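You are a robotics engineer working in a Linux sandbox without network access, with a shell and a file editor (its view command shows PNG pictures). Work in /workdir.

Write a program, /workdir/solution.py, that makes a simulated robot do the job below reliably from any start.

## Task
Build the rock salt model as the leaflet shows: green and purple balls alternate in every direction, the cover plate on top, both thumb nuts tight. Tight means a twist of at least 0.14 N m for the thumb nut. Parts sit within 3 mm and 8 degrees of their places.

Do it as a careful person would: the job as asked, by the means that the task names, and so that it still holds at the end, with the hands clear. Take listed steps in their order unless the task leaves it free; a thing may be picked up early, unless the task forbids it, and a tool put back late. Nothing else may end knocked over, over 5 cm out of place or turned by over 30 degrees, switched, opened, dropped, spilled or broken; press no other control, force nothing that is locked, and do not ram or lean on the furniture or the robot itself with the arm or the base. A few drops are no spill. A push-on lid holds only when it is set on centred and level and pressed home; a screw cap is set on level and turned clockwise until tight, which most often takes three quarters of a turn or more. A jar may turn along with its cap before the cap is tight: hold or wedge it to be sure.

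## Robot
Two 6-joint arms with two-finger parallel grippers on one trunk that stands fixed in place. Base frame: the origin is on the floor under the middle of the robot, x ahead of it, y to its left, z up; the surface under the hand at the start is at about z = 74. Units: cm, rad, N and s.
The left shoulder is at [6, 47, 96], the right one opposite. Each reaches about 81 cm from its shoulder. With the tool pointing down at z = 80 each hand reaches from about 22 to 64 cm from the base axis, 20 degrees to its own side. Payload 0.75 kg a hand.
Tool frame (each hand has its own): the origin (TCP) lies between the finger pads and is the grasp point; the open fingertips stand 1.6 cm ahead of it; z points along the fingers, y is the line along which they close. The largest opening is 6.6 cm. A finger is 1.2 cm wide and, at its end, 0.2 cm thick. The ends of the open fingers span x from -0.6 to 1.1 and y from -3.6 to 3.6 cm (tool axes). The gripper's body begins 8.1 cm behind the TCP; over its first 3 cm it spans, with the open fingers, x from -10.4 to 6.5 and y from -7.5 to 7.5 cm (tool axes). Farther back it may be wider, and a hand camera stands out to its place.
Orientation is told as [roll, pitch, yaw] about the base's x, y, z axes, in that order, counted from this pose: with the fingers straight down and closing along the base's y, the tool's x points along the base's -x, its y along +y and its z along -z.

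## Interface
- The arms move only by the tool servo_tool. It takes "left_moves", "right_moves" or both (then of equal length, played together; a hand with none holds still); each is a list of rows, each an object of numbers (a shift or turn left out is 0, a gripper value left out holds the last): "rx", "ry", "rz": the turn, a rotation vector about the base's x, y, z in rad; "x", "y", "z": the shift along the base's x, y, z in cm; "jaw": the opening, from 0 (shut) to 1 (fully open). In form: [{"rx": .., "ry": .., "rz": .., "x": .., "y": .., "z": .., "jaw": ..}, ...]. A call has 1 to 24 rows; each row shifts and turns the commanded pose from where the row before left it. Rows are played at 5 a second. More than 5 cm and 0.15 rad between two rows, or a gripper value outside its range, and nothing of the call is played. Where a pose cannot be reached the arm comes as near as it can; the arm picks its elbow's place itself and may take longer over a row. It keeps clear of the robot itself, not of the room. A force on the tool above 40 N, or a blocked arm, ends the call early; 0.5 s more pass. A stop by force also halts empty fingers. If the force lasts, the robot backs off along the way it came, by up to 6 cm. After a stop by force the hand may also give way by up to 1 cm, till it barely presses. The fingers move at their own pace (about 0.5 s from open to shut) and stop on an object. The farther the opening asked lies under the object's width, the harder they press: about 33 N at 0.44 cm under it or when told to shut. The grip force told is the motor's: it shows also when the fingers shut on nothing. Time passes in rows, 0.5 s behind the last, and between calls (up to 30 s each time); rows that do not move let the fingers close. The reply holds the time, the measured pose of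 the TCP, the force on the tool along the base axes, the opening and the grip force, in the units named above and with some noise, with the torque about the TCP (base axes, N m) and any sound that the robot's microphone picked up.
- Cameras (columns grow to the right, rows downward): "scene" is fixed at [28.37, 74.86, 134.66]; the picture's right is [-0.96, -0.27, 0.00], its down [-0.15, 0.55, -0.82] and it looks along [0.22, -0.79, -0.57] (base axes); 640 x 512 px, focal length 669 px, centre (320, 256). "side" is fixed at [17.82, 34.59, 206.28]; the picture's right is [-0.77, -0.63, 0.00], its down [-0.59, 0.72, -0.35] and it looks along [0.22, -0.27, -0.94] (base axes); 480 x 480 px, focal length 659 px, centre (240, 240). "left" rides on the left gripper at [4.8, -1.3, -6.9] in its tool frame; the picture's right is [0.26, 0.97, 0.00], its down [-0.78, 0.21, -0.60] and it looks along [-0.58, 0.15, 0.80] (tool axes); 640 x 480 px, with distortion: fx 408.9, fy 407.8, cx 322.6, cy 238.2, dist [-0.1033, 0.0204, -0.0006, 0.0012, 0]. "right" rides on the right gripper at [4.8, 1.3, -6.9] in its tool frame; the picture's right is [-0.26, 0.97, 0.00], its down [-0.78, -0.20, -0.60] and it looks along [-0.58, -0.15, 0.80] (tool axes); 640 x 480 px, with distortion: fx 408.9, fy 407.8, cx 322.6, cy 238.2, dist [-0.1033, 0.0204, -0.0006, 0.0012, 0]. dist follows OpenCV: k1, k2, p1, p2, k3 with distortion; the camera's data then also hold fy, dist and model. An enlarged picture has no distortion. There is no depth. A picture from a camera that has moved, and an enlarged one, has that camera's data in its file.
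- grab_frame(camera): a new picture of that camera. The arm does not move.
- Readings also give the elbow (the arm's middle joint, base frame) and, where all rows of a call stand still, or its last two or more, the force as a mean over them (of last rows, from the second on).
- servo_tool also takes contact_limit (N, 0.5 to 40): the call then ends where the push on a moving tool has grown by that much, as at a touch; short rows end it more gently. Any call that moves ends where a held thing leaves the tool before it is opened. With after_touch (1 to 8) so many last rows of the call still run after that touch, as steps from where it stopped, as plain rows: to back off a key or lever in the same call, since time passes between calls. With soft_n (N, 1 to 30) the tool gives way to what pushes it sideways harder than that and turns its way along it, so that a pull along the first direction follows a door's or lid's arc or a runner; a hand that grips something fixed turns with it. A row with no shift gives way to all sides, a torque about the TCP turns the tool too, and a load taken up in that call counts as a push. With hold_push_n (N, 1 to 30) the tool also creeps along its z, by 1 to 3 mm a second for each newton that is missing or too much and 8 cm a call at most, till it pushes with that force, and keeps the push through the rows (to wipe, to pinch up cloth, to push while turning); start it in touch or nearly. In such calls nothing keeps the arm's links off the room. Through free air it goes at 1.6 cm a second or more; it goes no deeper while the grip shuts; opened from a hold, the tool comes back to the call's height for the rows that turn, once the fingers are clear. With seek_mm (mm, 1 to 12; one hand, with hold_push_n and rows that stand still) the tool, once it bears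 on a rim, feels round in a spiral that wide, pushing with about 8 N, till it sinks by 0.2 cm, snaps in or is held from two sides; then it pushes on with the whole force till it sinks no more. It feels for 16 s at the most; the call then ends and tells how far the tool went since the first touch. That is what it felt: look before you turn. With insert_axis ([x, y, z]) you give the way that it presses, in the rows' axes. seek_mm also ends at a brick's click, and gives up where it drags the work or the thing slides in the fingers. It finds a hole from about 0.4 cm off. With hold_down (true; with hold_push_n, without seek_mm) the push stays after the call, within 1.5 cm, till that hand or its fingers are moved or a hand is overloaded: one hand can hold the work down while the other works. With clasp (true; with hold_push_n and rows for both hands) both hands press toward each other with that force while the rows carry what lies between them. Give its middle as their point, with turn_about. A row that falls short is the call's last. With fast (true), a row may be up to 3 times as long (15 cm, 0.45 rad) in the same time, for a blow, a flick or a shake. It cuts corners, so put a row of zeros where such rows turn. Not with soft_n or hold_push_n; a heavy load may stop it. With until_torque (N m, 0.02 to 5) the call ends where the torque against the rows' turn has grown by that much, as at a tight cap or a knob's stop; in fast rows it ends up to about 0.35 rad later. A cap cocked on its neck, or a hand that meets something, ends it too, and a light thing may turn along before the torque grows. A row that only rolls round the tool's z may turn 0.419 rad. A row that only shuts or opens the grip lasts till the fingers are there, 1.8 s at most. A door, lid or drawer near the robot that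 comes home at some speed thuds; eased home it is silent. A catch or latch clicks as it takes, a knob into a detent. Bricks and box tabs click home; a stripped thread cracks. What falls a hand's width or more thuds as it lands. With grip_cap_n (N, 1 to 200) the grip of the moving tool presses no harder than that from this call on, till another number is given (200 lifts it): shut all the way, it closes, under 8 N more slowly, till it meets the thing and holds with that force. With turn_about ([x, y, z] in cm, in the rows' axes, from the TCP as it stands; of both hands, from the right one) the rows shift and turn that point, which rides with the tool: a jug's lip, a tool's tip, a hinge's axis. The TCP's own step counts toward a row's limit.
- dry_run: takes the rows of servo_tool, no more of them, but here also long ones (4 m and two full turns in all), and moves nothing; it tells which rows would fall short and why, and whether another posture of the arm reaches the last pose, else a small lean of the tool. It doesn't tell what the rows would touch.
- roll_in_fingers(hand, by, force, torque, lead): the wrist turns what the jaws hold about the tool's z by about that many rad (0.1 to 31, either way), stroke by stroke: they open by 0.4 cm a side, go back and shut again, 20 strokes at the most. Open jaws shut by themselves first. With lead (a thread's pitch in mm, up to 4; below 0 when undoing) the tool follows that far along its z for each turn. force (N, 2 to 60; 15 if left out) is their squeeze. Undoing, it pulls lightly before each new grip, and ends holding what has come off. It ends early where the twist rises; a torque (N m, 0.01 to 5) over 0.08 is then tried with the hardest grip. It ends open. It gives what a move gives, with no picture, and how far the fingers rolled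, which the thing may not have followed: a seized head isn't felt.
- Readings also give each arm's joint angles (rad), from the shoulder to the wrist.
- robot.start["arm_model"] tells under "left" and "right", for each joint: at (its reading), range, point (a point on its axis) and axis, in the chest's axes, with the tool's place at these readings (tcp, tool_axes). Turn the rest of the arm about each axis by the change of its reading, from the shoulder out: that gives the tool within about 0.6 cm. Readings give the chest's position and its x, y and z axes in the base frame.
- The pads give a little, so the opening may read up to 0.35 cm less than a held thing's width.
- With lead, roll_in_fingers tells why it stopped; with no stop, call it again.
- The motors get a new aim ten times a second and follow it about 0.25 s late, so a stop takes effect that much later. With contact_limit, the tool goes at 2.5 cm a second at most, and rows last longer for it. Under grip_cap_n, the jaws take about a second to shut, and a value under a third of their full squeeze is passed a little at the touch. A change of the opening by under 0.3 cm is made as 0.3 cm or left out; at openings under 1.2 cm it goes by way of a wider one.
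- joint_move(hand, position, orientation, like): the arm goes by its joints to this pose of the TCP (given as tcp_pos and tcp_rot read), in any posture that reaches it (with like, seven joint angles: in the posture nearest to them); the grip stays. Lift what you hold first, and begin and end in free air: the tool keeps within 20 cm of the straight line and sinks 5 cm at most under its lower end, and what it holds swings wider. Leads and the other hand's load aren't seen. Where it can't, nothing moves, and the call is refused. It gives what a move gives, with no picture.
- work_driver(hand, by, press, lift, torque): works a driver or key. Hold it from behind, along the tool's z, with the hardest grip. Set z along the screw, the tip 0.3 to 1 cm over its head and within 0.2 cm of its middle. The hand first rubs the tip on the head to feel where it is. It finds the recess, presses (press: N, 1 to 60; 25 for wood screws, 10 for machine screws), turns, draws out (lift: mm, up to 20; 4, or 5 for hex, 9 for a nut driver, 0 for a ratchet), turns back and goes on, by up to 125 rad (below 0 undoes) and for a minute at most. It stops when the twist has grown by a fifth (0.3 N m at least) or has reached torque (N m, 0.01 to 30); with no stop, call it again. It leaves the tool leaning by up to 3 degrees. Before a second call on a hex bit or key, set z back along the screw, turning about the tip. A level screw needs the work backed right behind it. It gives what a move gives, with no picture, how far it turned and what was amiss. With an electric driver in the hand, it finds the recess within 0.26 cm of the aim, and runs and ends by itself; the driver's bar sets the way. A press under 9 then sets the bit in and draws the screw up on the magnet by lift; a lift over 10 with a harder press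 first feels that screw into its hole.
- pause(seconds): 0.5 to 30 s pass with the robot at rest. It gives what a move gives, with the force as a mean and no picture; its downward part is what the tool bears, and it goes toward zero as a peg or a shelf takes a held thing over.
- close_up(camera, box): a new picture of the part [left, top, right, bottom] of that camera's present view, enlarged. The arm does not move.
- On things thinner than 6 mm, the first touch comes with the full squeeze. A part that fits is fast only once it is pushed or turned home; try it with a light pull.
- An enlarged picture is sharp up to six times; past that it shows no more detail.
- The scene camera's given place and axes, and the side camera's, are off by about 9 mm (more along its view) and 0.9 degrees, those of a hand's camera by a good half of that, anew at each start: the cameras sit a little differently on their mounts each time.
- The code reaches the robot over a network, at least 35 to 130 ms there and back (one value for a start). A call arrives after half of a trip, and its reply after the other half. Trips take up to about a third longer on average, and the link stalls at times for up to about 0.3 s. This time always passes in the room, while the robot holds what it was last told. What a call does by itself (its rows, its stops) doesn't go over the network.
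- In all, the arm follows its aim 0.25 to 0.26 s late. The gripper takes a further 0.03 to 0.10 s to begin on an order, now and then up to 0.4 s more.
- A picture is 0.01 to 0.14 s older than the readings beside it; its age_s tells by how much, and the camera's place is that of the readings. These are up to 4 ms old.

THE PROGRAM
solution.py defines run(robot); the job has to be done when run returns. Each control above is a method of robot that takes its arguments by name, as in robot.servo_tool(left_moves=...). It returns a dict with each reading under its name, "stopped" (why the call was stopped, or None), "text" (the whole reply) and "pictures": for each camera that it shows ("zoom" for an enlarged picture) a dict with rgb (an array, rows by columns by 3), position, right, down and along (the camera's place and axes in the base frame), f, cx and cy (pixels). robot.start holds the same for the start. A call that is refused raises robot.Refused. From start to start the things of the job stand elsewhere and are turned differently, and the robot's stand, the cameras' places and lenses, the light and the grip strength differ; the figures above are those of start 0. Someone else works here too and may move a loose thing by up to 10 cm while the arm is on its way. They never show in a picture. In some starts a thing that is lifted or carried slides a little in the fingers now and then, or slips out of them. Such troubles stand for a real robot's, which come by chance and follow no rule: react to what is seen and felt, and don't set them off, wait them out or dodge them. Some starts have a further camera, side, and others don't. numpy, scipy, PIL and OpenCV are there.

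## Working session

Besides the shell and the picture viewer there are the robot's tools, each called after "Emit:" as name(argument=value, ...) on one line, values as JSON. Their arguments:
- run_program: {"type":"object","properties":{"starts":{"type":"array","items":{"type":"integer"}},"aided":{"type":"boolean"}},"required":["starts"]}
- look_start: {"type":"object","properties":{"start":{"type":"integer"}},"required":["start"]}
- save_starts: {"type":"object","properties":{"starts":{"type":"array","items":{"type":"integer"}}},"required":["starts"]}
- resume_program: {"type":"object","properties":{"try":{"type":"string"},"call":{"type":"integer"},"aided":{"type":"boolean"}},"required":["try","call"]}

Start 0 reads:
time_s: 0.0
left_tcp_pos: [33.64, 10.79, 98.61]
left_tcp_rot: [0.019, 0.012, -0.003]
left_contact_force: [-0.7, 0.0, 0.1]
left_ft_torque: [0.0, 0.03, 0.0]
left_finger_gap: 6.6
left_grip_force: 0.1
left_joint angles: [0.92, 0.363, 0.0, 1.321, 0.0, 1.482, 0.915]
left_elbow: [15.8, 34.1, 121.88]
right_tcp_pos: [36.63, -19.99, 98.8]
right_tcp_rot: [-0.012, 0.015, 0.002]
right_contact_force: [1.1, -0.3, 0.3]
right_ft_torque: [-0.03, 0.03, -0.02]
right_finger_gap: 6.6
right_grip_force: 0.0
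right_joint angles: [0.723, 0.199, 0.0, 1.555, 0.0, 1.408, 0.719]
right_elbow: [14.81, -39.2, 124.21]
chest position: [0.03, 0.01, 95.99]
chest axes: [[1.0, 0.0, 0.0], [0.0, 1.0, 0.0], [0.0, 0.0, 1.0]]
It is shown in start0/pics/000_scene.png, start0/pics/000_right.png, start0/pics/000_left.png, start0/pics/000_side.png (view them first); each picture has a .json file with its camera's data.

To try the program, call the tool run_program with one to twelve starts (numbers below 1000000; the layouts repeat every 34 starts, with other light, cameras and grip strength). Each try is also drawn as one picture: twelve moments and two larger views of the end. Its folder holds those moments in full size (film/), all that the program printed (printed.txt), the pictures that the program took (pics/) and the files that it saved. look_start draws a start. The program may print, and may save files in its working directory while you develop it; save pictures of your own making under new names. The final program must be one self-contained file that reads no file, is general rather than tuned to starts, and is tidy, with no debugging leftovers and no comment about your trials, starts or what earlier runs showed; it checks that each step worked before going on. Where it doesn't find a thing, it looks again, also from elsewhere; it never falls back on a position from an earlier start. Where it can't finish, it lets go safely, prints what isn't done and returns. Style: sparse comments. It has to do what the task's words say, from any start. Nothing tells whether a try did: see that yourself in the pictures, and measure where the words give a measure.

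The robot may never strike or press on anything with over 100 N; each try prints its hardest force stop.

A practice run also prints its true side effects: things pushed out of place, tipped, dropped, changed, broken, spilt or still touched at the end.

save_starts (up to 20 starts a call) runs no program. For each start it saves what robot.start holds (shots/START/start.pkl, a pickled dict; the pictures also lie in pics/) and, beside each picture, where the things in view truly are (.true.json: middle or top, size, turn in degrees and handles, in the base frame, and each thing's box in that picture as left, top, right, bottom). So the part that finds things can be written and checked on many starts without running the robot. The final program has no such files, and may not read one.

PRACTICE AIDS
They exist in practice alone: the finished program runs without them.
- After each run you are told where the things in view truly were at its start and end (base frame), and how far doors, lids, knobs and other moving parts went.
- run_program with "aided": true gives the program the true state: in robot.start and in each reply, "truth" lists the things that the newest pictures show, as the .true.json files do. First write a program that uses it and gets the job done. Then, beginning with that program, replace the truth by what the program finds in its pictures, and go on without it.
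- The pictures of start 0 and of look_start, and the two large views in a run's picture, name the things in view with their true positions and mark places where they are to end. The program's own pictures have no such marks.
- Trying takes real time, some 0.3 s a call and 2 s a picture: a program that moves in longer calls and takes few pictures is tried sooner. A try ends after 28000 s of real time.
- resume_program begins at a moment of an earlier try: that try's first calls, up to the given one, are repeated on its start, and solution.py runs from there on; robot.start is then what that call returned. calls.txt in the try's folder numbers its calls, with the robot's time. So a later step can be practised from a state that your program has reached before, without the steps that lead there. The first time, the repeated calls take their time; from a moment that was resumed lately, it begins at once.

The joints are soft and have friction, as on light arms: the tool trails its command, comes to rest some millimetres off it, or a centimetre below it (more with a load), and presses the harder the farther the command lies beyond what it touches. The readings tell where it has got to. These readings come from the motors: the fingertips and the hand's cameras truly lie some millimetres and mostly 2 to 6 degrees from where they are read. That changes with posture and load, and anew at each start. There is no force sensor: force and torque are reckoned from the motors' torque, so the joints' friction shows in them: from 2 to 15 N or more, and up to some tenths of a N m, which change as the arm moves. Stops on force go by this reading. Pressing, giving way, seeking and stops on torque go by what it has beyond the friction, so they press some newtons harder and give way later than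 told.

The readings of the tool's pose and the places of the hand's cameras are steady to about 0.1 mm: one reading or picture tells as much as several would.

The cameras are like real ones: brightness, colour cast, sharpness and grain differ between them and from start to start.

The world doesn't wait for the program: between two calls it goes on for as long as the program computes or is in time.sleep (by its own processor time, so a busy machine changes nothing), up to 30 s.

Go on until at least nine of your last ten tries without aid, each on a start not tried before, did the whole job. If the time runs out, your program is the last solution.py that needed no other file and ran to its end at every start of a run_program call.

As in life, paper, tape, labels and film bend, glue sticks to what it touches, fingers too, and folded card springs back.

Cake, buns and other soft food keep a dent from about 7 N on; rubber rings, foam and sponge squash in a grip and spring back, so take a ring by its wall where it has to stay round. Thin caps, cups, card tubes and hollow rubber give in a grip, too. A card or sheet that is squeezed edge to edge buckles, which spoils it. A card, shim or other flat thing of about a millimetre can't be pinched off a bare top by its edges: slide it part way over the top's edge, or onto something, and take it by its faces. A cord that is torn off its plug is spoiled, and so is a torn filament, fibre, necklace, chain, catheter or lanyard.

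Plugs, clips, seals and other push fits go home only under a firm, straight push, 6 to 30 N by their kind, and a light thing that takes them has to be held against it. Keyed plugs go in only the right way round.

```bash
cd /workdir; ls -laR . | head -50; for f in start0/pics/*.json; do echo $f; cat $f; echo; done; nproc; free -g; python3 -V; pip list 2>/dev/null
```

```text
.:
total 16
drwxr-xr-x  4 agent agent 4096 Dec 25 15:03 .
drwxr-xr-x 22 root  root  4096 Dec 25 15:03 ..
drwxr-xr-x  2 agent agent 4096 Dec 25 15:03 pics
drwxr-xr-x  3 agent agent 4096 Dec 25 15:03 start0

./pics:
total 8
drwxr-xr-x 2 agent agent 4096 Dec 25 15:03 .
drwxr-xr-x 4 agent agent 4096 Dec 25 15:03 ..

./start0:
total 12
drwxr-xr-x 3 agent agent 4096 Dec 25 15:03 .
drwxr-xr-x 4 agent agent 4096 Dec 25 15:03 ..
drwxr-xr-x 2 agent agent 4096 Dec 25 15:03 pics

./start0/pics:
total 1632
drwxr-xr-x 2 agent agent   4096 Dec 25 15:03 .
drwxr-xr-x 3 agent agent   4096 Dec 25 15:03 ..
-rw-r--r-- 1 agent agent    272 Jan  1  1970 000_left.json
-rw-r--r-- 1 agent agent 354054 Jan  1  1970 000_left.png
-rw-r--r-- 1 agent agent    276 Jan  1  1970 000_right.json
-rw-r--r-- 1 agent agent 347161 Jan  1  1970 000_right.png
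-rw-r--r-- 1 agent agent    196 Jan  1  1970 000_scene.json
-rw-r--r-- 1 agent agent 551613 Jan  1  1970 000_scene.png
-rw-r--r-- 1 agent agent    194 Jan  1  1970 000_side.json
-rw-r--r-- 1 agent agent 386556 Jan  1  1970 000_side.png
start0/pics/000_left.json
{"position": [29.01, 9.4, 105.58], "right": [-0.2533, 0.9672, 0.0221], "down": [0.7837, 0.1918, 0.5907], "along": [0.5671, 0.167, -0.8066], "f": 408.9, "cx": 322.6, "cy": 238.2, "fy": 407.8, "dist": [-0.1033, 0.0204, -0.0006, 0.0012, 0], "model": "radial", "age_s": 0.022}
start0/pics/000_right.json
{"position": [31.96, -18.6, 105.74], "right": [0.2529, 0.9674, -0.0155], "down": [0.7852, -0.1958, 0.5874], "along": [0.5652, -0.1606, -0.8091], "f": 408.9, "cx": 322.6, "cy": 238.2, "fy": 407.8, "dist": [-0.1033, 0.0204, -0.0006, 0.0012, 0], "model": "radial", "age_s": 0.02}
start0/pics/000_scene.json
{"position": [28.37, 74.86, 134.66], "right": [-0.9626, -0.271, 0.0], "down": [-0.1545, 0.5489, -0.8215], "along": [0.2226, -0.7907, -0.5703], "f": 669.1, "cx": 320.0, "cy": 256.0, "age_s": 0.092}
start0/pics/000_side.json
{"position": [17.82, 34.59, 206.28], "right": [-0.7733, -0.634, 0.0], "down": [-0.5932, 0.7235, -0.353], "along": [0.2238, -0.273, -0.9356], "f": 659.4, "cx": 240.0, "cy": 240.0, "age_s": 0.077}
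2
               total        used        free      shared  buff/cache   available
Mem:               3           0           3           0           0           3
Swap:              0           0           0
Python 3.13.15
```

View /workdir/start0/pics/000_scene.png

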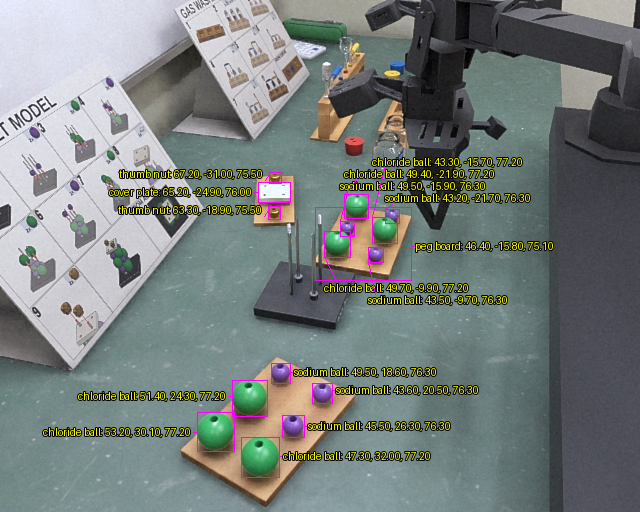

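View /workdir/start0/pics/000_right.png

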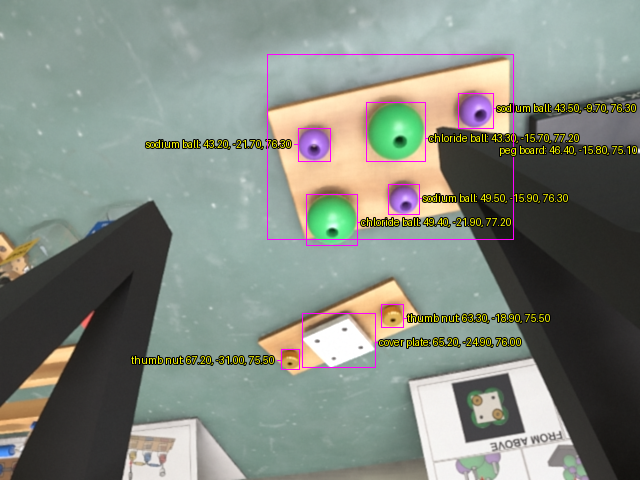

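View /workdir/start0/pics/000_left.png

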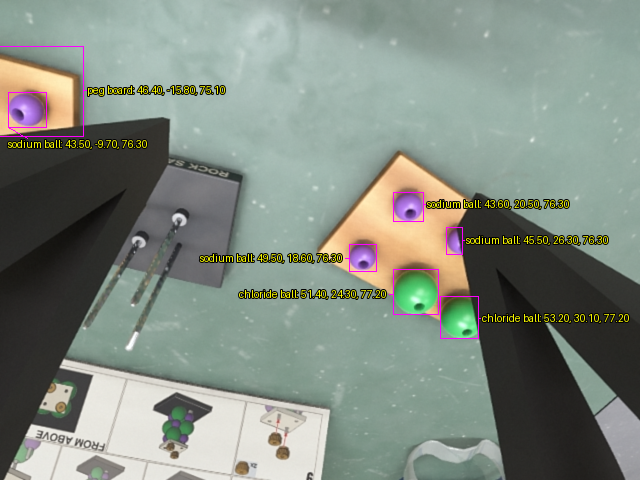

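View /workdir/start0/pics/000_side.png

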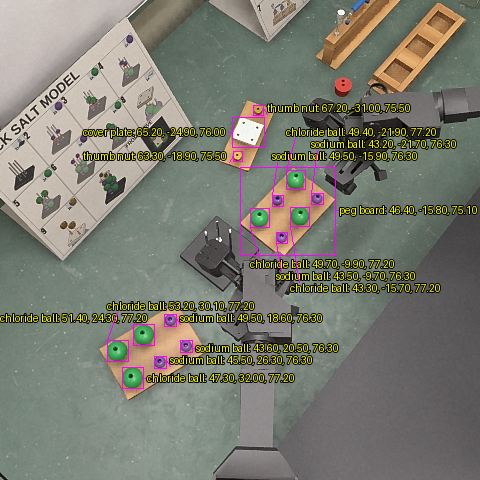

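Emit:
save_starts(starts=[0,1,2,3,4,5,6,7,8,9,10,11,12,13,14,15,16,17,18,19])

```text
shots/0: start.pkl, pics/000_scene.true.json, pics/000_right.true.json, pics/000_left.true.json, pics/000_side.true.json
shots/1: start.pkl, pics/000_scene.true.json, pics/000_right.true.json, pics/000_left.true.json, pics/000_side.true.json
shots/2: start.pkl, pics/000_scene.true.json, pics/000_right.true.json, pics/000_left.true.json, pics/000_side.true.json
shots/3: start.pkl, pics/000_scene.true.json, pics/000_right.true.json, pics/000_left.true.json, pics/000_side.true.json
shots/4: start.pkl, pics/000_scene.true.json, pics/000_right.true.json, pics/000_left.true.json, pics/000_side.true.json
shots/5: start.pkl, pics/000_scene.true.json, pics/000_right.true.json, pics/000_left.true.json, pics/000_side.true.json
shots/6: start.pkl, pics/000_scene.true.json, pics/000_right.true.json, pics/000_left.true.json, pics/000_side.true.json
shots/7: start.pkl, pics/000_scene.true.json, pics/000_right.true.json, pics/000_left.true.json, pics/000_side.true.json
shots/8: start.pkl, pics/000_scene.true.json, pics/000_right.true.json, pics/000_left.true.json, pics/000_side.true.json
shots/9: start.pkl, pics/000_scene.true.json, pics/000_right.true.json, pics/000_left.true.json, pics/000_side.true.json
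shots/10: start.pkl, pics/000_scene.true.json, pics/000_right.true.json, pics/000_left.true.json, pics/000_side.true.json
shots/11: start.pkl, pics/000_scene.true.json, pics/000_right.true.json, pics/000_left.true.json, pics/000_side.true.json
shots/12: start.pkl, pics/000_scene.true.json, pics/000_right.true.json, pics/000_left.true.json, pics/000_side.true.json
shots/13: start.pkl, pics/000_scene.true.json, pics/000_right.true.json, pics/000_left.true.json, pics/000_side.true.json
shots/14: start.pkl, pics/000_scene.true.json, pics/000_right.true.json, pics/000_left.true.json, pics/000_side.true.json
shots/15: start.pkl, pics/000_scene.true.json, pics/000_right.true.json, pics/000_left.true.json, pics/000_side.true.json
shots/16: start.pkl, pics/000_scene.true.json, pics/000_right.true.json, pics/000_left.true.json, pics/000_side.true.json
shots/17: start.pkl, pics/000_scene.true.json, pics/000_right.true.json, pics/000_left.true.json, pics/000_side.true.json
shots/18: start.pkl, pics/000_scene.true.json, pics/000_right.true.json, pics/000_left.true.json, pics/000_side.true.json
shots/19: start.pkl, pics/000_scene.true.json, pics/000_right.true.json, pics/000_left.true.json, pics/000_side.true.json
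```

Emit:
save_starts(starts=[20,21,22,23,24,25,26,27,28,29,30,31,32,33])

```text
shots/20: start.pkl, pics/000_scene.true.json, pics/000_right.true.json, pics/000_left.true.json, pics/000_side.true.json
shots/21: start.pkl, pics/000_scene.true.json, pics/000_right.true.json, pics/000_left.true.json, pics/000_side.true.json
shots/22: start.pkl, pics/000_scene.true.json, pics/000_right.true.json, pics/000_left.true.json, pics/000_side.true.json
shots/23: start.pkl, pics/000_scene.true.json, pics/000_right.true.json, pics/000_left.true.json, pics/000_side.true.json
shots/24: start.pkl, pics/000_scene.true.json, pics/000_right.true.json, pics/000_left.true.json, pics/000_side.true.json
shots/25: start.pkl, pics/000_scene.true.json, pics/000_right.true.json, pics/000_left.true.json, pics/000_side.true.json
shots/26: start.pkl, pics/000_scene.true.json, pics/000_right.true.json, pics/000_left.true.json, pics/000_side.true.json
shots/27: start.pkl, pics/000_scene.true.json, pics/000_right.true.json, pics/000_left.true.json, pics/000_side.true.json
shots/28: start.pkl, pics/000_scene.true.json, pics/000_right.true.json, pics/000_left.true.json, pics/000_side.true.json
shots/29: start.pkl, pics/000_scene.true.json, pics/000_right.true.json, pics/000_left.true.json, pics/000_side.true.json
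shots/30: start.pkl, pics/000_scene.true.json, pics/000_right.true.json, pics/000_left.true.json, pics/000_side.true.json
shots/31: start.pkl, pics/000_scene.true.json, pics/000_right.true.json, pics/000_left.true.json, pics/000_side.true.json
shots/32: start.pkl, pics/000_scene.true.json, pics/000_right.true.json, pics/000_left.true.json, pics/000_side.true.json
shots/33: start.pkl, pics/000_scene.true.json, pics/000_right.true.json, pics/000_left.true.json, pics/000_side.true.json
```

```bash
cd /workdir; ls shots/0 shots/0/pics; cat shots/0/pics/000_scene.true.json; echo; cat shots/0/pics/000_left.true.json; python3 -c "
import pickle,pprint
s=pickle.load(open('shots/0/start.pkl','rb'))
for k,v in s.items():
    if k=='pictures':
        for c,p in v.items(): print(c,{a:(b if a!='rgb' else b.shape) for a,b in p.items()})
    else: print(k); pprint.pprint(v,width=200)
import numpy,scipy,cv2,PIL
print(numpy.__version__,scipy.__version__,cv2.__version__,PIL.__version__)
"
```

```text
shots/0:
pics
start.pkl

shots/0/pics:
000_left.json
000_left.png
000_left.true.json
000_right.json
000_right.png
000_right.true.json
000_scene.json
000_scene.png
000_scene.true.json
000_side.json
000_side.png
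000_side.true.json
{"time_s": 0.0, "things": [{"name": "sodium ball", "centre": [49.5, -15.9, 76.3], "size": [2.4, 2.4, 2.2], "yaw": -92.0, "tilt": 0, "foot_top_z": [75.2, 77.4], "box": [340, 221, 354, 236]}, {"name": "sodium ball", "centre": [43.2, -21.7, 76.3], "size": [2.4, 2.4, 2.2], "yaw": -92.0, "tilt": 0, "foot_top_z": [75.2, 77.4], "box": [385, 209, 399, 223]}, {"name": "chloride ball", "centre": [49.4, -21.9, 77.2], "size": [4.1, 4.1, 4.0], "yaw": -92.0, "tilt": 0, "foot_top_z": [75.2, 79.2], "box": [344, 194, 368, 218]}, {"name": "chloride ball", "centre": [49.7, -9.9, 77.2], "size": [4.1, 4.1, 4.0], "yaw": -92.0, "tilt": 0, "foot_top_z": [75.2, 79.2], "box": [324, 231, 350, 257]}, {"name": "sodium ball", "centre": [43.5, -9.7, 76.3], "size": [2.4, 2.4, 2.2], "yaw": -92.0, "tilt": 0, "foot_top_z": [75.2, 77.4], "box": [368, 247, 383, 262]}, {"name": "sodium ball", "centre": [49.5, 18.6, 76.3], "size": [2.4, 2.4, 2.2], "yaw": -108.0, "tilt": 0, "foot_top_z": [75.2, 77.4], "box": [271, 363, 290, 383]}, {"name": "chloride ball", "centre": [43.3, -15.7, 77.2], "size": [4.1, 4.1, 4.0], "yaw": -92.0, "tilt": 0, "foot_top_z": [75.2, 79.2], "box": [372, 217, 397, 243]}, {"name": "chloride ball", "centre": [51.4, 24.3, 77.2], "size": [4.1, 4.1, 4.0], "yaw": -108.0, "tilt": 0, "foot_top_z": [75.2, 79.2], "box": [232, 380, 267, 416]}, {"name": "sodium ball", "centre": [43.6, 20.5, 76.3], "size": [2.4, 2.4, 2.2], "yaw": -108.0, "tilt": 0, "foot_top_z": [75.2, 77.4], "box": [312, 383, 332, 403]}, {"name": "sodium ball", "centre": [45.5, 26.3, 76.3], "size": [2.4, 2.4, 2.2], "yaw": -108.0, "tilt": 0, "foot_top_z": [75.2, 77.4], "box": [282, 415, 304, 437]}, {"name": "chloride ball", "centre": [53.2, 30.1, 77.2], "size": [4.1, 4.1, 4.0], "yaw": -108.0, "tilt": 0, "foot_top_z":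 [75.2, 79.2], "box": [197, 412, 234, 451]}, {"name": "chloride ball", "centre": [47.3, 32.0, 77.2], "size": [4.1, 4.1, 4.0], "yaw": -108.0, "tilt": 0, "foot_top_z": [75.2, 79.2], "box": [241, 437, 279, 477]}, {"name": "cover plate", "centre": [65.2, -24.9, 76.0], "size": [5.6, 5.6, 0.8], "yaw": -72.0, "tilt": 0, "foot_top_z": [75.6, 76.4], "box": [258, 182, 290, 202]}, {"name": "thumb nut", "centre": [63.3, -18.9, 75.5], "size": [2.1, 2.1, 1.4], "yaw": 108.0, "tilt": 0, "foot_top_z": [74.8, 76.2], "box": [268, 206, 280, 219]}, {"name": "thumb nut", "centre": [67.2, -31.0, 75.5], "size": [2.1, 2.1, 1.4], "yaw": 108.0, "tilt": 0, "foot_top_z": [74.8, 76.2], "box": [269, 172, 281, 183]}, {"name": "peg board", "centre": [46.4, -15.8, 75.1], "size": [18.0, 12.0, 2.3], "yaw": -92.0, "tilt": 0, "foot_top_z": [74.0, 76.3], "box": [315, 207, 411, 280]}]}
{"time_s": 0.0, "things": [{"name": "sodium ball", "centre": [49.5, -15.9, 76.3], "size": [2.4, 2.4, 2.2], "yaw": -92.0, "tilt": 0, "foot_top_z": [75.2, 77.4]}, {"name": "sodium ball", "centre": [43.2, -21.7, 76.3], "size": [2.4, 2.4, 2.2], "yaw": -92.0, "tilt": 0, "foot_top_z": [75.2, 77.4]}, {"name": "chloride ball", "centre": [49.4, -21.9, 77.2], "size": [4.1, 4.1, 4.0], "yaw": -92.0, "tilt": 0, "foot_top_z": [75.2, 79.2]}, {"name": "chloride ball", "centre": [49.7, -9.9, 77.2], "size": [4.1, 4.1, 4.0], "yaw": -92.0, "tilt": 0, "foot_top_z": [75.2, 79.2]}, {"name": "sodium ball", "centre": [43.5, -9.7, 76.3], "size": [2.4, 2.4, 2.2], "yaw": -92.0, "tilt": 0, "foot_top_z": [75.2, 77.4], "box": [8, 92, 46, 127]}, {"name": "sodium ball", "centre": [49.5, 18.6, 76.3], "size": [2.4, 2.4, 2.2], "yaw": -108.0, "tilt": 0, "foot_top_z": [75.2, 77.4], "box": [349, 244, 376, 271]}, {"name": "chloride ball", "centre": [43.3, -15.7, 77.2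], "size": [4.1, 4.1, 4.0], "yaw": -92.0, "tilt": 0, "foot_top_z": [75.2, 79.2]}, {"name": "chloride ball", "centre": [51.4, 24.3, 77.2], "size": [4.1, 4.1, 4.0], "yaw": -108.0, "tilt": 0, "foot_top_z": [75.2, 79.2], "box": [393, 269, 438, 314]}, {"name": "sodium ball", "centre": [43.6, 20.5, 76.3], "size": [2.4, 2.4, 2.2], "yaw": -108.0, "tilt": 0, "foot_top_z": [75.2, 77.4], "box": [393, 192, 423, 221]}, {"name": "sodium ball", "centre": [45.5, 26.3, 76.3], "size": [2.4, 2.4, 2.2], "yaw": -108.0, "tilt": 0, "foot_top_z": [75.2, 77.4], "box": [446, 227, 462, 254]}, {"name": "chloride ball", "centre": [53.2, 30.1, 77.2], "size": [4.1, 4.1, 4.0], "yaw": -108.0, "tilt": 0, "foot_top_z": [75.2, 79.2], "box": [440, 296, 478, 338]}, {"name": "chloride ball", "centre": [47.3, 32.0, 77.2], "size": [4.1, 4.1, 4.0], "yaw": -108.0, "tilt": 0, "foot_top_z": [75.2, 79.2]}, {"name": "cover plate", "centre": [65.2, -24.9, 76.0], "size": [5.6, 5.6, 0.8], "yaw": -72.0, "tilt": 0, "foot_top_z": [75.6, 76.4]}, {"name": "thumb nut", "centre": [63.3, -18.9, 75.5], "size": [2.1, 2.1, 1.4], "yaw": 108.0, "tilt": 0, "foot_top_z": [74.8, 76.2]}, {"name": "thumb nut", "centre": [67.2, -31.0, 75.5], "size": [2.1, 2.1, 1.4], "yaw": 108.0, "tilt": 0, "foot_top_z": [74.8, 76.2]}, {"name": "peg board", "centre": [46.4, -15.8, 75.1], "size": [18.0, 12.0, 2.3], "yaw": -92.0, "tilt": 0, "foot_top_z": [74.0, 76.3], "box": [-11, 46, 83, 136]}]}stopped
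None
text
('time_s: 0.0\n'
 'left_tcp_pos: [33.64, 10.79, 98.61]\n'
 'left_tcp_rot: [0.019, 0.012, -0.003]\n'
 'left_contact_force: [-0.7, 0.0, 0.1]\n'
 'left_ft_torque: [0.0, 0.03, 0.0]\n'
 'left_finger_gap: 6.6\n'
 'left_grip_force: 0.1\n'
 'left_joint angles: [0.92, 0.363, 0.0, 1.321, 0.0, 1.482, 0.915]\n'
 'left_elbow: [15.8, 34.1, 121.88]\n'
 'right_tcp_pos: [36.63, -19.99, 98.8]\n'
 'right_tcp_rot: [-0.012, 0.015, 0.002]\n'
 'right_contact_force: [1.1, -0.3, 0.3]\n'
 'right_ft_torque: [-0.03, 0.03, -0.02]\n'
 'right_finger_gap: 6.6\n'
 'right_grip_force: 0.0\n'
 'right_joint angles: [0.723, 0.199, 0.0, 1.555, 0.0, 1.408, 0.719]\n'
 'right_elbow: [14.81, -39.2, 124.21]\n'
 'chest position: [0.03, 0.01, 95.99]\n'
 'chest axes: [[1.0, 0.0, 0.0], [0.0, 1.0, 0.0], [0.0, 0.0, 1.0]]')
time_s
0.0
left_tcp_pos
[33.64, 10.79, 98.61]
left_tcp_rot
[0.019, 0.012, -0.003]
left_contact_force
[-0.7, 0.0, 0.1]
left_ft_torque
[0.0, 0.03, 0.0]
left_finger_gap
6.6
left_grip_force
0.1
left_joint angles
[0.92, 0.363, 0.0, 1.321, 0.0, 1.482, 0.915]
left_elbow
[15.8, 34.1, 121.88]
right_tcp_pos
[36.63, -19.99, 98.8]
right_tcp_rot
[-0.012, 0.015, 0.002]
right_contact_force
[1.1, -0.3, 0.3]
right_ft_torque
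[-0.03, 0.03, -0.02]
right_finger_gap
6.6
right_grip_force
0.0
right_joint angles
[0.723, 0.199, 0.0, 1.555, 0.0, 1.408, 0.719]
right_elbow
[14.81, -39.2, 124.21]
chest position
[0.03, 0.01, 95.99]
chest axes
[[1.0, 0.0, 0.0], [0.0, 1.0, 0.0], [0.0, 0.0, 1.0]]
scene {'position': array([ 28.37,  74.86, 134.66]), 'right': array([-0.9626, -0.271 ,  0.    ]), 'down': array([-0.1545,  0.5489, -0.8215]), 'along': array([ 0.2226, -0.7907, -0.5703]), 'f': 669.1, 'cx': 320.0, 'cy': 256.0, 'age_s': 0.092, 'rgb': (512, 640, 3)}
right {'position': array([ 31.96, -18.6 , 105.74]), 'right': array([ 0.2529,  0.9674, -0.0155]), 'down': array([ 0.7852, -0.1958,  0.5874]), 'along': array([ 0.5652, -0.1606, -0.8091]), 'f': 408.9, 'cx': 322.6, 'cy': 238.2, 'fy': 407.8, 'dist': array([-0.1033,  0.0204, -0.0006,  0.0012,  0.    ]), 'model': 'radial', 'age_s': 0.02, 'rgb': (480, 640, 3)}
left {'position': array([ 29.01,   9.4 , 105.58]), 'right': array([-0.2533,  0.9672,  0.0221]), 'down': array([0.7837, 0.1918, 0.5907]), 'along': array([ 0.5671,  0.167 , -0.8066]), 'f': 408.9, 'cx': 322.6, 'cy': 238.2, 'fy': 407.8, 'dist': array([-0.1033,  0.0204, -0.0006,  0.0012,  0.    ]), 'model': 'radial', 'age_s': 0.022, 'rgb': (480, 640, 3)}
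side {'position': array([ 17.82,  34.59, 206.28]), 'right': array([-0.7733, -0.634 ,  0.    ]), 'down': array([-0.5932,  0.7235, -0.353 ]), 'along': array([ 0.2238, -0.273 , -0.9356]), 'f': 659.4, 'cx': 240.0, 'cy': 240.0, 'age_s': 0.077, 'rgb': (480, 480, 3)}
arm_model
{'left': {'at': [0.91909, 0.3625, 0.0, 1.32052, -0.00017, 1.48161, 0.9149],
          'axis': [[0.0, 0.0, -1.0], [0.795, 0.6066, 0.0], [0.0, 0.0, 0.0], [0.795, 0.6066, 0.0], [-0.6027, 0.79, 0.1119], [0.7951, 0.6065, 0.0002], [0.0137, -0.0184, 0.9997]],
          'point': [[6.0, 47.0, -4.8], [6.0, 47.0, 0.0], [6.0, 47.0, 0.0], [15.83, 34.12, 25.94], [27.89, 18.31, 23.7], [33.91, 10.41, 22.58], [33.77, 10.61, 12.11]],
          'range': [[-3.05433, 3.05433], [-1.81514, 1.22173], [0.0, 0.0], [0.03491, 3.10669], [-3.05433, 3.05433], [-1.8326, 2.19911], [-3.05433, 3.05433]],
          'slides': [False, False, False, False, False, False, False],
          'tcp': [33.65, 10.78, 2.61],
          'tool_axes': [[-0.9999, 0.0033, 0.013], [0.0036, 0.9998, 0.0184], [-0.0129, 0.0184, -0.9997]]},
 'right': {'at': [0.72222, 0.19827, 0.0, 1.55544, 0.00087, 1.40848, 0.71908],
           'axis': [[0.0, 0.0, 1.0], [-0.6611, 0.7503, 0.0], [0.0, 0.0, 0.0], [-0.6611, 0.7503, 0.0], [0.7378, 0.65, -0.182], [-0.6609, 0.7504, 0.0008], [-0.0161, -0.013, -0.9998]],
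           'point': [[6.0, -47.0, -4.8], [6.0, -47.0, 0.0], [6.0, -47.0, 0.0], [14.81, -39.23, 28.24], [29.57, -26.23, 24.6], [36.95, -19.73, 22.78], [36.78, -19.87, 12.31]],
           'range': [[-3.05433, 3.05433], [-1.81514, 1.22173], [0.0, 0.0], [0.03491, 3.10669], [-3.05433, 3.05433], [-1.8326, 2.19911], [-3.05433, 3.05433]],
           'slides': [False, False, False, False, False, False, False],
           'tcp': [36.64, -19.99, 2.81],
           'tool_axes': [[-0.9999, -0.0022, 0.0153], [-0.0024, 0.9999, -0.013], [-0.0153, -0.013, -0.9998]]}}
2.3.5 1.16.1 4.12.0 12.3.0
```

```bash
cd /workdir; mkdir -p dev; cat > dev/mont.py <<'E'
import pickle,cv2,numpy as np,sys
cam=sys.argv[1]; ids=[int(a) for a in sys.argv[3:]]
ims=[]
for i in ids:
    s=pickle.load(open(f'shots/{i}/start.pkl','rb'))
    im=s['pictures'][cam]['rgb'][:,:,::-1].copy() if cam in s['pictures'] else np.zeros((512,640,3),np.uint8)
    im=cv2.resize(im,(640,512))
    cv2.putText(im,str(i),(10,30),0,1,(0,0,255),2)
    ims.append(im)
while len(ims)%3: ims.append(ims[0]*0)
cv2.imwrite(sys.argv[2],np.vstack([np.hstack(ims[i:i+3]) for i in range(0,len(ims),3)]))
E
python3 dev/mont.py scene dev/m1.png 1 2 3 4 5 6 7 8 9
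python3 - <<'E'
import pickle,json,numpy as np
for i in range(34):
    s=pickle.load(open(f'shots/{i}/start.pkl','rb'))
    t=json.load(open(f'shots/{i}/pics/000_scene.true.json'))['things']
    print(i,list(s['pictures']),np.round(s['pictures']['scene']['position']),s['left_tcp_pos'],s['right_tcp_pos'],len(t), s['chest position'])
    print('    ',[(x['name'][:5],x['centre'],x['yaw']) for x in t if 'ball' not in x['name']])
E
```

```text
0 ['scene', 'right', 'left', 'side'] [ 28.  75. 135.] [33.64, 10.79, 98.61] [36.63, -19.99, 98.8] 16 [0.03, 0.01, 95.99]
     [('cover', [65.2, -24.9, 76.0], -72.0), ('thumb', [63.3, -18.9, 75.5], 108.0), ('thumb', [67.2, -31.0, 75.5], 108.0), ('peg b', [46.4, -15.8, 75.1], -92.0)]
1 ['scene', 'right', 'left', 'side'] [ 24.  17. 170.] [33.21, 12.24, 102.2] [40.19, -24.78, 101.15] 16 [0.01, 0.03, 96.01]
     [('cover', [67.4, -18.9, 76.0], -95.0), ('thumb', [68.0, -12.5, 75.5], 85.0), ('thumb', [66.8, -25.2, 75.5], 85.0), ('wash ', [47.5, -40.0, 78.2], -99.0)]
2 ['scene', 'right', 'left', 'side'] [ 30.  57. 151.] [27.86, 7.82, 107.79] [35.82, -21.4, 99.81] 16 [-0.0, -0.02, 96.02]
     [('cover', [64.8, -23.7, 76.0], -87.0), ('thumb', [64.4, -17.3, 75.5], 93.0), ('thumb', [65.2, -30.1, 75.5], 93.0), ('peg b', [49.9, -21.5, 75.1], -75.0)]
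3 ['scene', 'right', 'left', 'side'] [ 35.  70. 138.] [33.46, 11.39, 103.94] [39.58, -29.65, 100.78] 16 [0.0, 0.01, 95.99]
     [('cover', [65.2, -17.9, 76.0], -97.0), ('thumb', [65.9, -11.6, 75.5], 83.0), ('thumb', [64.4, -24.3, 75.5], 83.0), ('wash ', [47.5, -40.0, 78.2], -99.0)]
4 ['scene', 'right', 'left', 'side'] [ 39.  65. 140.] [34.72, 6.42, 102.42] [36.86, -19.59, 102.39] 16 [-0.01, -0.0, 96.01]
     [('cover', [66.0, -18.6, 76.0], -90.0), ('thumb', [66.0, -12.2, 75.5], 90.0), ('thumb', [66.0, -25.0, 75.5], 90.0), ('peg b', [49.7, -22.2, 75.1], -129.0)]
5 ['scene', 'right', 'left', 'side'] [ 10.  91. 164.] [34.69, 6.68, 101.33] [34.82, -23.08, 108.1] 16 [0.01, -0.03, 96.0]
     [('cover', [62.9, -20.4, 76.0], -67.0), ('thumb', [60.4, -14.6, 75.5], 113.0), ('thumb', [65.5, -26.3, 75.5], 113.0), ('latti', [51.5, 1.0, 80.9], -90.0)]
6 ['scene', 'right', 'left', 'side'] [ 80. -92. 154.] [39.63, 12.77, 95.39] [38.31, -25.36, 101.42] 16 [-0.0, -0.0, 96.0]
     [('cover', [68.7, -18.0, 76.0], -94.0), ('thumb', [69.2, -11.6, 75.5], 86.0), ('thumb', [68.2, -24.4, 75.5], 86.0), ('latti', [51.5, 1.0, 80.9], -90.0)]
7 ['scene', 'right', 'left', 'side'] [ 38.  57. 150.] [33.27, 11.97, 104.58] [31.63, -15.79, 106.06] 16 [-0.0, -0.0, 96.0]
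     [('cover', [65.7, -14.2, 76.0], -84.0), ('thumb', [65.0, -7.8, 75.5], 96.0), ('thumb', [66.4, -20.6, 75.5], 96.0), ('peg b', [49.6, 21.3, 75.1], -55.0)]
8 ['scene', 'right', 'left', 'side'] [ 33.  62. 146.] [28.78, 2.97, 104.19] [43.18, -28.08, 101.52] 16 [-0.0, -0.01, 96.01]
     [('cover', [59.8, -26.0, 76.0], -96.0), ('thumb', [60.5, -19.6, 75.5], 84.0), ('thumb', [59.1, -32.4, 75.5], 84.0), ('wash ', [47.5, -40.0, 78.2], -99.0)]
9 ['scene', 'right', 'left', 'side'] [ 27.  62. 151.] [34.82, 5.94, 102.1] [31.81, -15.38, 106.72] 16 [-0.01, 0.01, 96.01]
     [('cover', [61.3, -18.0, 76.0], -96.0), ('thumb', [62.0, -11.7, 75.5], 84.0), ('thumb', [60.6, -24.4, 75.5], 84.0), ('latti', [51.5, 1.0, 80.9], -90.0)]
10 ['scene', 'right', 'left', 'side'] [ 24.  59. 143.] [28.01, 7.47, 106.99] [36.22, -20.83, 105.6] 16 [-0.01, -0.0, 96.01]
     [('cover', [64.1, -10.5, 76.0], -90.0), ('thumb', [64.1, -4.1, 75.5], 90.0), ('thumb', [64.0, -16.9, 75.5], 90.0), ('peg b', [45.4, -21.3, 75.1], -92.0)]
11 ['scene', 'right', 'left', 'side'] [ 30.  57. 147.] [34.2, 8.86, 103.63] [41.58, -34.15, 99.62] 16 [0.0, 0.01, 95.97]
     [('cover', [65.6, -18.7, 76.0], -94.0), ('thumb', [66.1, -12.3, 75.5], 86.0), ('thumb', [65.2, -25.1, 75.5], 86.0), ('wash ', [47.5, -40.0, 78.2], -99.0)]
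12 ['scene', 'right', 'left', 'side'] [ 34.  70. 132.] [33.1, 12.51, 99.74] [44.53, -28.98, 97.79] 16 [0.0, -0.01, 96.01]
     [('cover', [57.9, -16.1, 76.0], -109.0), ('thumb', [60.0, -10.1, 75.5], 71.0), ('thumb', [55.8, -22.2, 75.5], 71.0), ('wash ', [47.5, -40.0, 78.2], -99.0)]
13 ['scene', 'right', 'left', 'side'] [ 22.  70. 135.] [33.8, 10.49, 102.72] [36.26, -20.79, 102.57] 16 [0.0, -0.01, 96.01]
     [('cover', [64.1, -18.8, 76.0], -79.0), ('thumb', [62.9, -12.5, 75.5], 101.0), ('thumb', [65.4, -25.1, 75.5], 101.0), ('peg b', [46.9, -20.1, 75.1], -122.0)]
14 ['scene', 'right', 'left', 'side'] [ 26.  71. 140.] [27.78, 8.08, 106.72] [34.99, -22.7, 100.85] 16 [-0.0, 0.0, 96.0]
     [('cover', [63.8, -21.7, 76.0], -75.0), ('thumb', [62.2, -15.5, 75.5], 105.0), ('thumb', [65.5, -27.8, 75.5], 105.0), ('peg b', [47.3, -20.9, 75.1], -89.0)]
15 ['scene', 'right', 'left', 'side'] [ 19.  59. 147.] [28.38, 5.43, 106.57] [36.84, -24.54, 102.07] 16 [-0.01, 0.01, 95.97]
     [('cover', [66.3, -16.0, 76.0], -93.0), ('thumb', [66.6, -9.6, 75.5], 87.0), ('thumb', [66.0, -22.4, 75.5], 87.0), ('wash ', [47.5, -40.0, 78.2], -99.0)]
16 ['scene', 'right', 'left', 'side'] [ 37. -49. 154.] [27.19, 10.12, 107.51] [33.58, -25.0, 107.77] 16 [0.02, 0.0, 96.01]
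     [('cover', [60.8, -15.2, 76.0], -88.0), ('thumb', [60.6, -8.8, 75.5], 92.0), ('thumb', [61.1, -21.6, 75.5], 92.0), ('peg b', [46.3, -18.3, 75.1], -66.0)]
17 ['scene', 'right', 'left', 'side'] [  7.  67. 133.] [28.17, 6.49, 106.4] [37.0, -30.02, 101.73] 16 [-0.0, -0.0, 95.99]
     [('cover', [62.4, -16.7, 76.0], -85.0), ('thumb', [61.8, -10.3, 75.5], 95.0), ('thumb', [62.9, -23.0, 75.5], 95.0), ('wash ', [47.5, -40.0, 78.2], -99.0)]
18 ['scene', 'right', 'left', 'side'] [ 23.  60. 139.] [28.46, 5.06, 107.35] [34.13, -24.14, 97.86] 16 [-0.01, 0.0, 96.0]
     [('cover', [66.7, -19.1, 76.0], -93.0), ('thumb', [67.1, -12.7, 75.5], 87.0), ('thumb', [66.3, -25.5, 75.5], 87.0), ('wash ', [47.5, -40.0, 78.2], -99.0)]
19 ['scene', 'right', 'left', 'side'] [ 26.  58. 146.] [27.7, 8.4, 105.64] [30.59, -17.73, 106.17] 16 [-0.01, 0.02, 96.01]
     [('cover', [65.5, -15.1, 76.0], -95.0), ('thumb', [66.1, -8.7, 75.5], 85.0), ('thumb', [64.8, -21.4, 75.5], 85.0), ('peg b', [51.9, -23.5, 75.1], -88.0)]
20 ['scene', 'right', 'left', 'side'] [ 39.  47. 159.] [27.87, 7.61, 106.74] [33.92, -29.1, 105.22] 16 [-0.01, -0.02, 96.01]
     [('cover', [58.2, -17.2, 76.0], -91.0), ('thumb', [58.3, -10.8, 75.5], 89.0), ('thumb', [58.1, -23.6, 75.5], 89.0), ('wash ', [47.5, -40.0, 78.2], -99.0)]
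21 ['scene', 'right', 'left', 'side'] [ 23.  52. 156.] [28.64, 4.14, 107.96] [31.13, -16.76, 105.0] 16 [-0.01, -0.01, 95.99]
     [('cover', [64.2, -15.1, 76.0], -99.0), ('thumb', [65.1, -8.8, 75.5], 81.0), ('thumb', [63.2, -21.5, 75.5], 81.0), ('peg b', [48.3, -23.8, 75.1], -71.0)]
22 ['scene', 'right', 'left', 'side'] [ 24.  49. 162.] [27.88, 7.86, 106.73] [35.92, -21.24, 100.65] 16 [-0.0, 0.02, 96.0]
     [('cover', [65.0, -23.0, 76.0], -85.0), ('thumb', [64.4, -16.6, 75.5], 95.0), ('thumb', [65.6, -29.3, 75.5], 95.0), ('peg b', [45.8, -20.3, 75.1], -67.0)]
23 ['scene', 'right', 'left', 'side'] [ 41.  74. 135.] [34.56, 6.81, 97.74] [34.54, -23.52, 104.46] 16 [0.02, -0.0, 95.99]
     [('cover', [68.2, -23.0, 76.0], -100.0), ('thumb', [69.3, -16.7, 75.5], 80.0), ('thumb', [67.1, -29.4, 75.5], 80.0), ('peg b', [45.8, 18.2, 75.1], -85.0)]
24 ['scene', 'right', 'left', 'side'] [ 24.  65. 139.] [34.82, 5.83, 101.31] [37.45, -27.38, 101.76] 16 [-0.0, -0.01, 96.0]
     [('cover', [59.7, -20.4, 76.0], -90.0), ('thumb', [59.7, -14.0, 75.5], 90.0), ('thumb', [59.8, -26.8, 75.5], 90.0), ('peg b', [45.0, -20.5, 75.1], -115.0)]
25 ['scene', 'right', 'left', 'side'] [ 20.  69. 134.] [34.67, 6.39, 99.6] [36.45, -25.98, 102.19] 16 [0.02, 0.01, 95.99]
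     [('cover', [60.6, -20.1, 76.0], -77.0), ('thumb', [59.2, -13.9, 75.5], 103.0), ('thumb', [62.1, -26.4, 75.5], 103.0), ('latti', [51.5, 1.0, 80.9], -90.0)]
26 ['scene', 'right', 'left', 'side'] [ 42.  74. 132.] [33.64, 10.96, 101.24] [44.09, -28.41, 100.47] 16 [0.02, -0.0, 96.0]
     [('cover', [66.0, -19.0, 76.0], -90.0), ('thumb', [66.0, -12.6, 75.5], 90.0), ('thumb', [66.0, -25.4, 75.5], 90.0), ('wash ', [47.5, -40.0, 78.2], -99.0)]
27 ['scene', 'right', 'left', 'side'] [  5.  61. 131.] [28.28, 5.88, 106.13] [37.08, -27.17, 98.36] 16 [-0.01, 0.01, 95.99]
     [('cover', [63.4, -19.4, 76.0], -97.0), ('thumb', [64.1, -13.0, 75.5], 83.0), ('thumb', [62.7, -25.7, 75.5], 83.0), ('peg b', [43.3, -20.7, 75.1], -117.0)]
28 ['scene', 'right', 'left', 'side'] [ 73. -42. 157.] [34.72, 6.11, 101.24] [31.02, -17.1, 105.23] 16 [0.01, -0.01, 95.99]
     [('cover', [64.9, -20.3, 76.0], -94.0), ('thumb', [65.3, -13.9, 75.5], 86.0), ('thumb', [64.4, -26.7, 75.5], 86.0), ('latti', [51.5, 1.0, 80.9], -90.0)]
29 ['scene', 'right', 'left', 'side'] [ -1. -65. 182.] [28.21, 6.29, 105.95] [35.19, -22.55, 105.94] 16 [-0.01, -0.01, 96.0]
     [('cover', [61.5, -24.5, 76.0], -109.0), ('thumb', [63.6, -18.4, 75.5], 71.0), ('thumb', [59.4, -30.5, 75.5], 71.0), ('peg b', [42.2, -21.5, 75.1], -67.0)]
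30 ['scene', 'right', 'left', 'side'] [ 33. -63. 144.] [28.35, 5.71, 104.93] [31.62, -15.77, 104.29] 16 [-0.01, 0.0, 95.98]
     [('cover', [62.2, -18.3, 76.0], -89.0), ('thumb', [62.1, -11.9, 75.5], 91.0), ('thumb', [62.2, -24.7, 75.5], 91.0), ('peg b', [40.5, -18.8, 75.1], -73.0)]
31 ['scene', 'right', 'left', 'side'] [ 21.  65. 136.] [27.69, 8.44, 106.74] [42.41, -30.81, 101.45] 16 [-0.01, 0.01, 96.0]
     [('cover', [65.2, -17.3, 76.0], -94.0), ('thumb', [65.6, -10.9, 75.5], 86.0), ('thumb', [64.7, -23.7, 75.5], 86.0), ('wash ', [47.5, -40.0, 78.2], -99.0)]
32 ['scene', 'right', 'left', 'side'] [ 26.  62. 146.] [33.09, 12.46, 101.47] [34.67, -23.23, 105.17] 16 [-0.02, -0.01, 96.0]
     [('cover', [66.0, -20.7, 76.0], -68.0), ('thumb', [63.6, -14.7, 75.5], 112.0), ('thumb', [68.3, -26.6, 75.5], 112.0), ('peg b', [48.4, -16.4, 75.1], -93.0)]
33 ['scene', 'right', 'left', 'side'] [ 21.  47. 154.] [28.1, 6.77, 105.42] [40.85, -30.68, 105.35] 16 [0.01, 0.01, 95.99]
     [('cover', [67.1, -21.1, 76.0], -99.0), ('thumb', [68.1, -14.8, 75.5], 81.0), ('thumb', [66.2, -27.5, 75.5], 81.0), ('wash ', [47.5, -40.0, 78.2], -99.0)]
```

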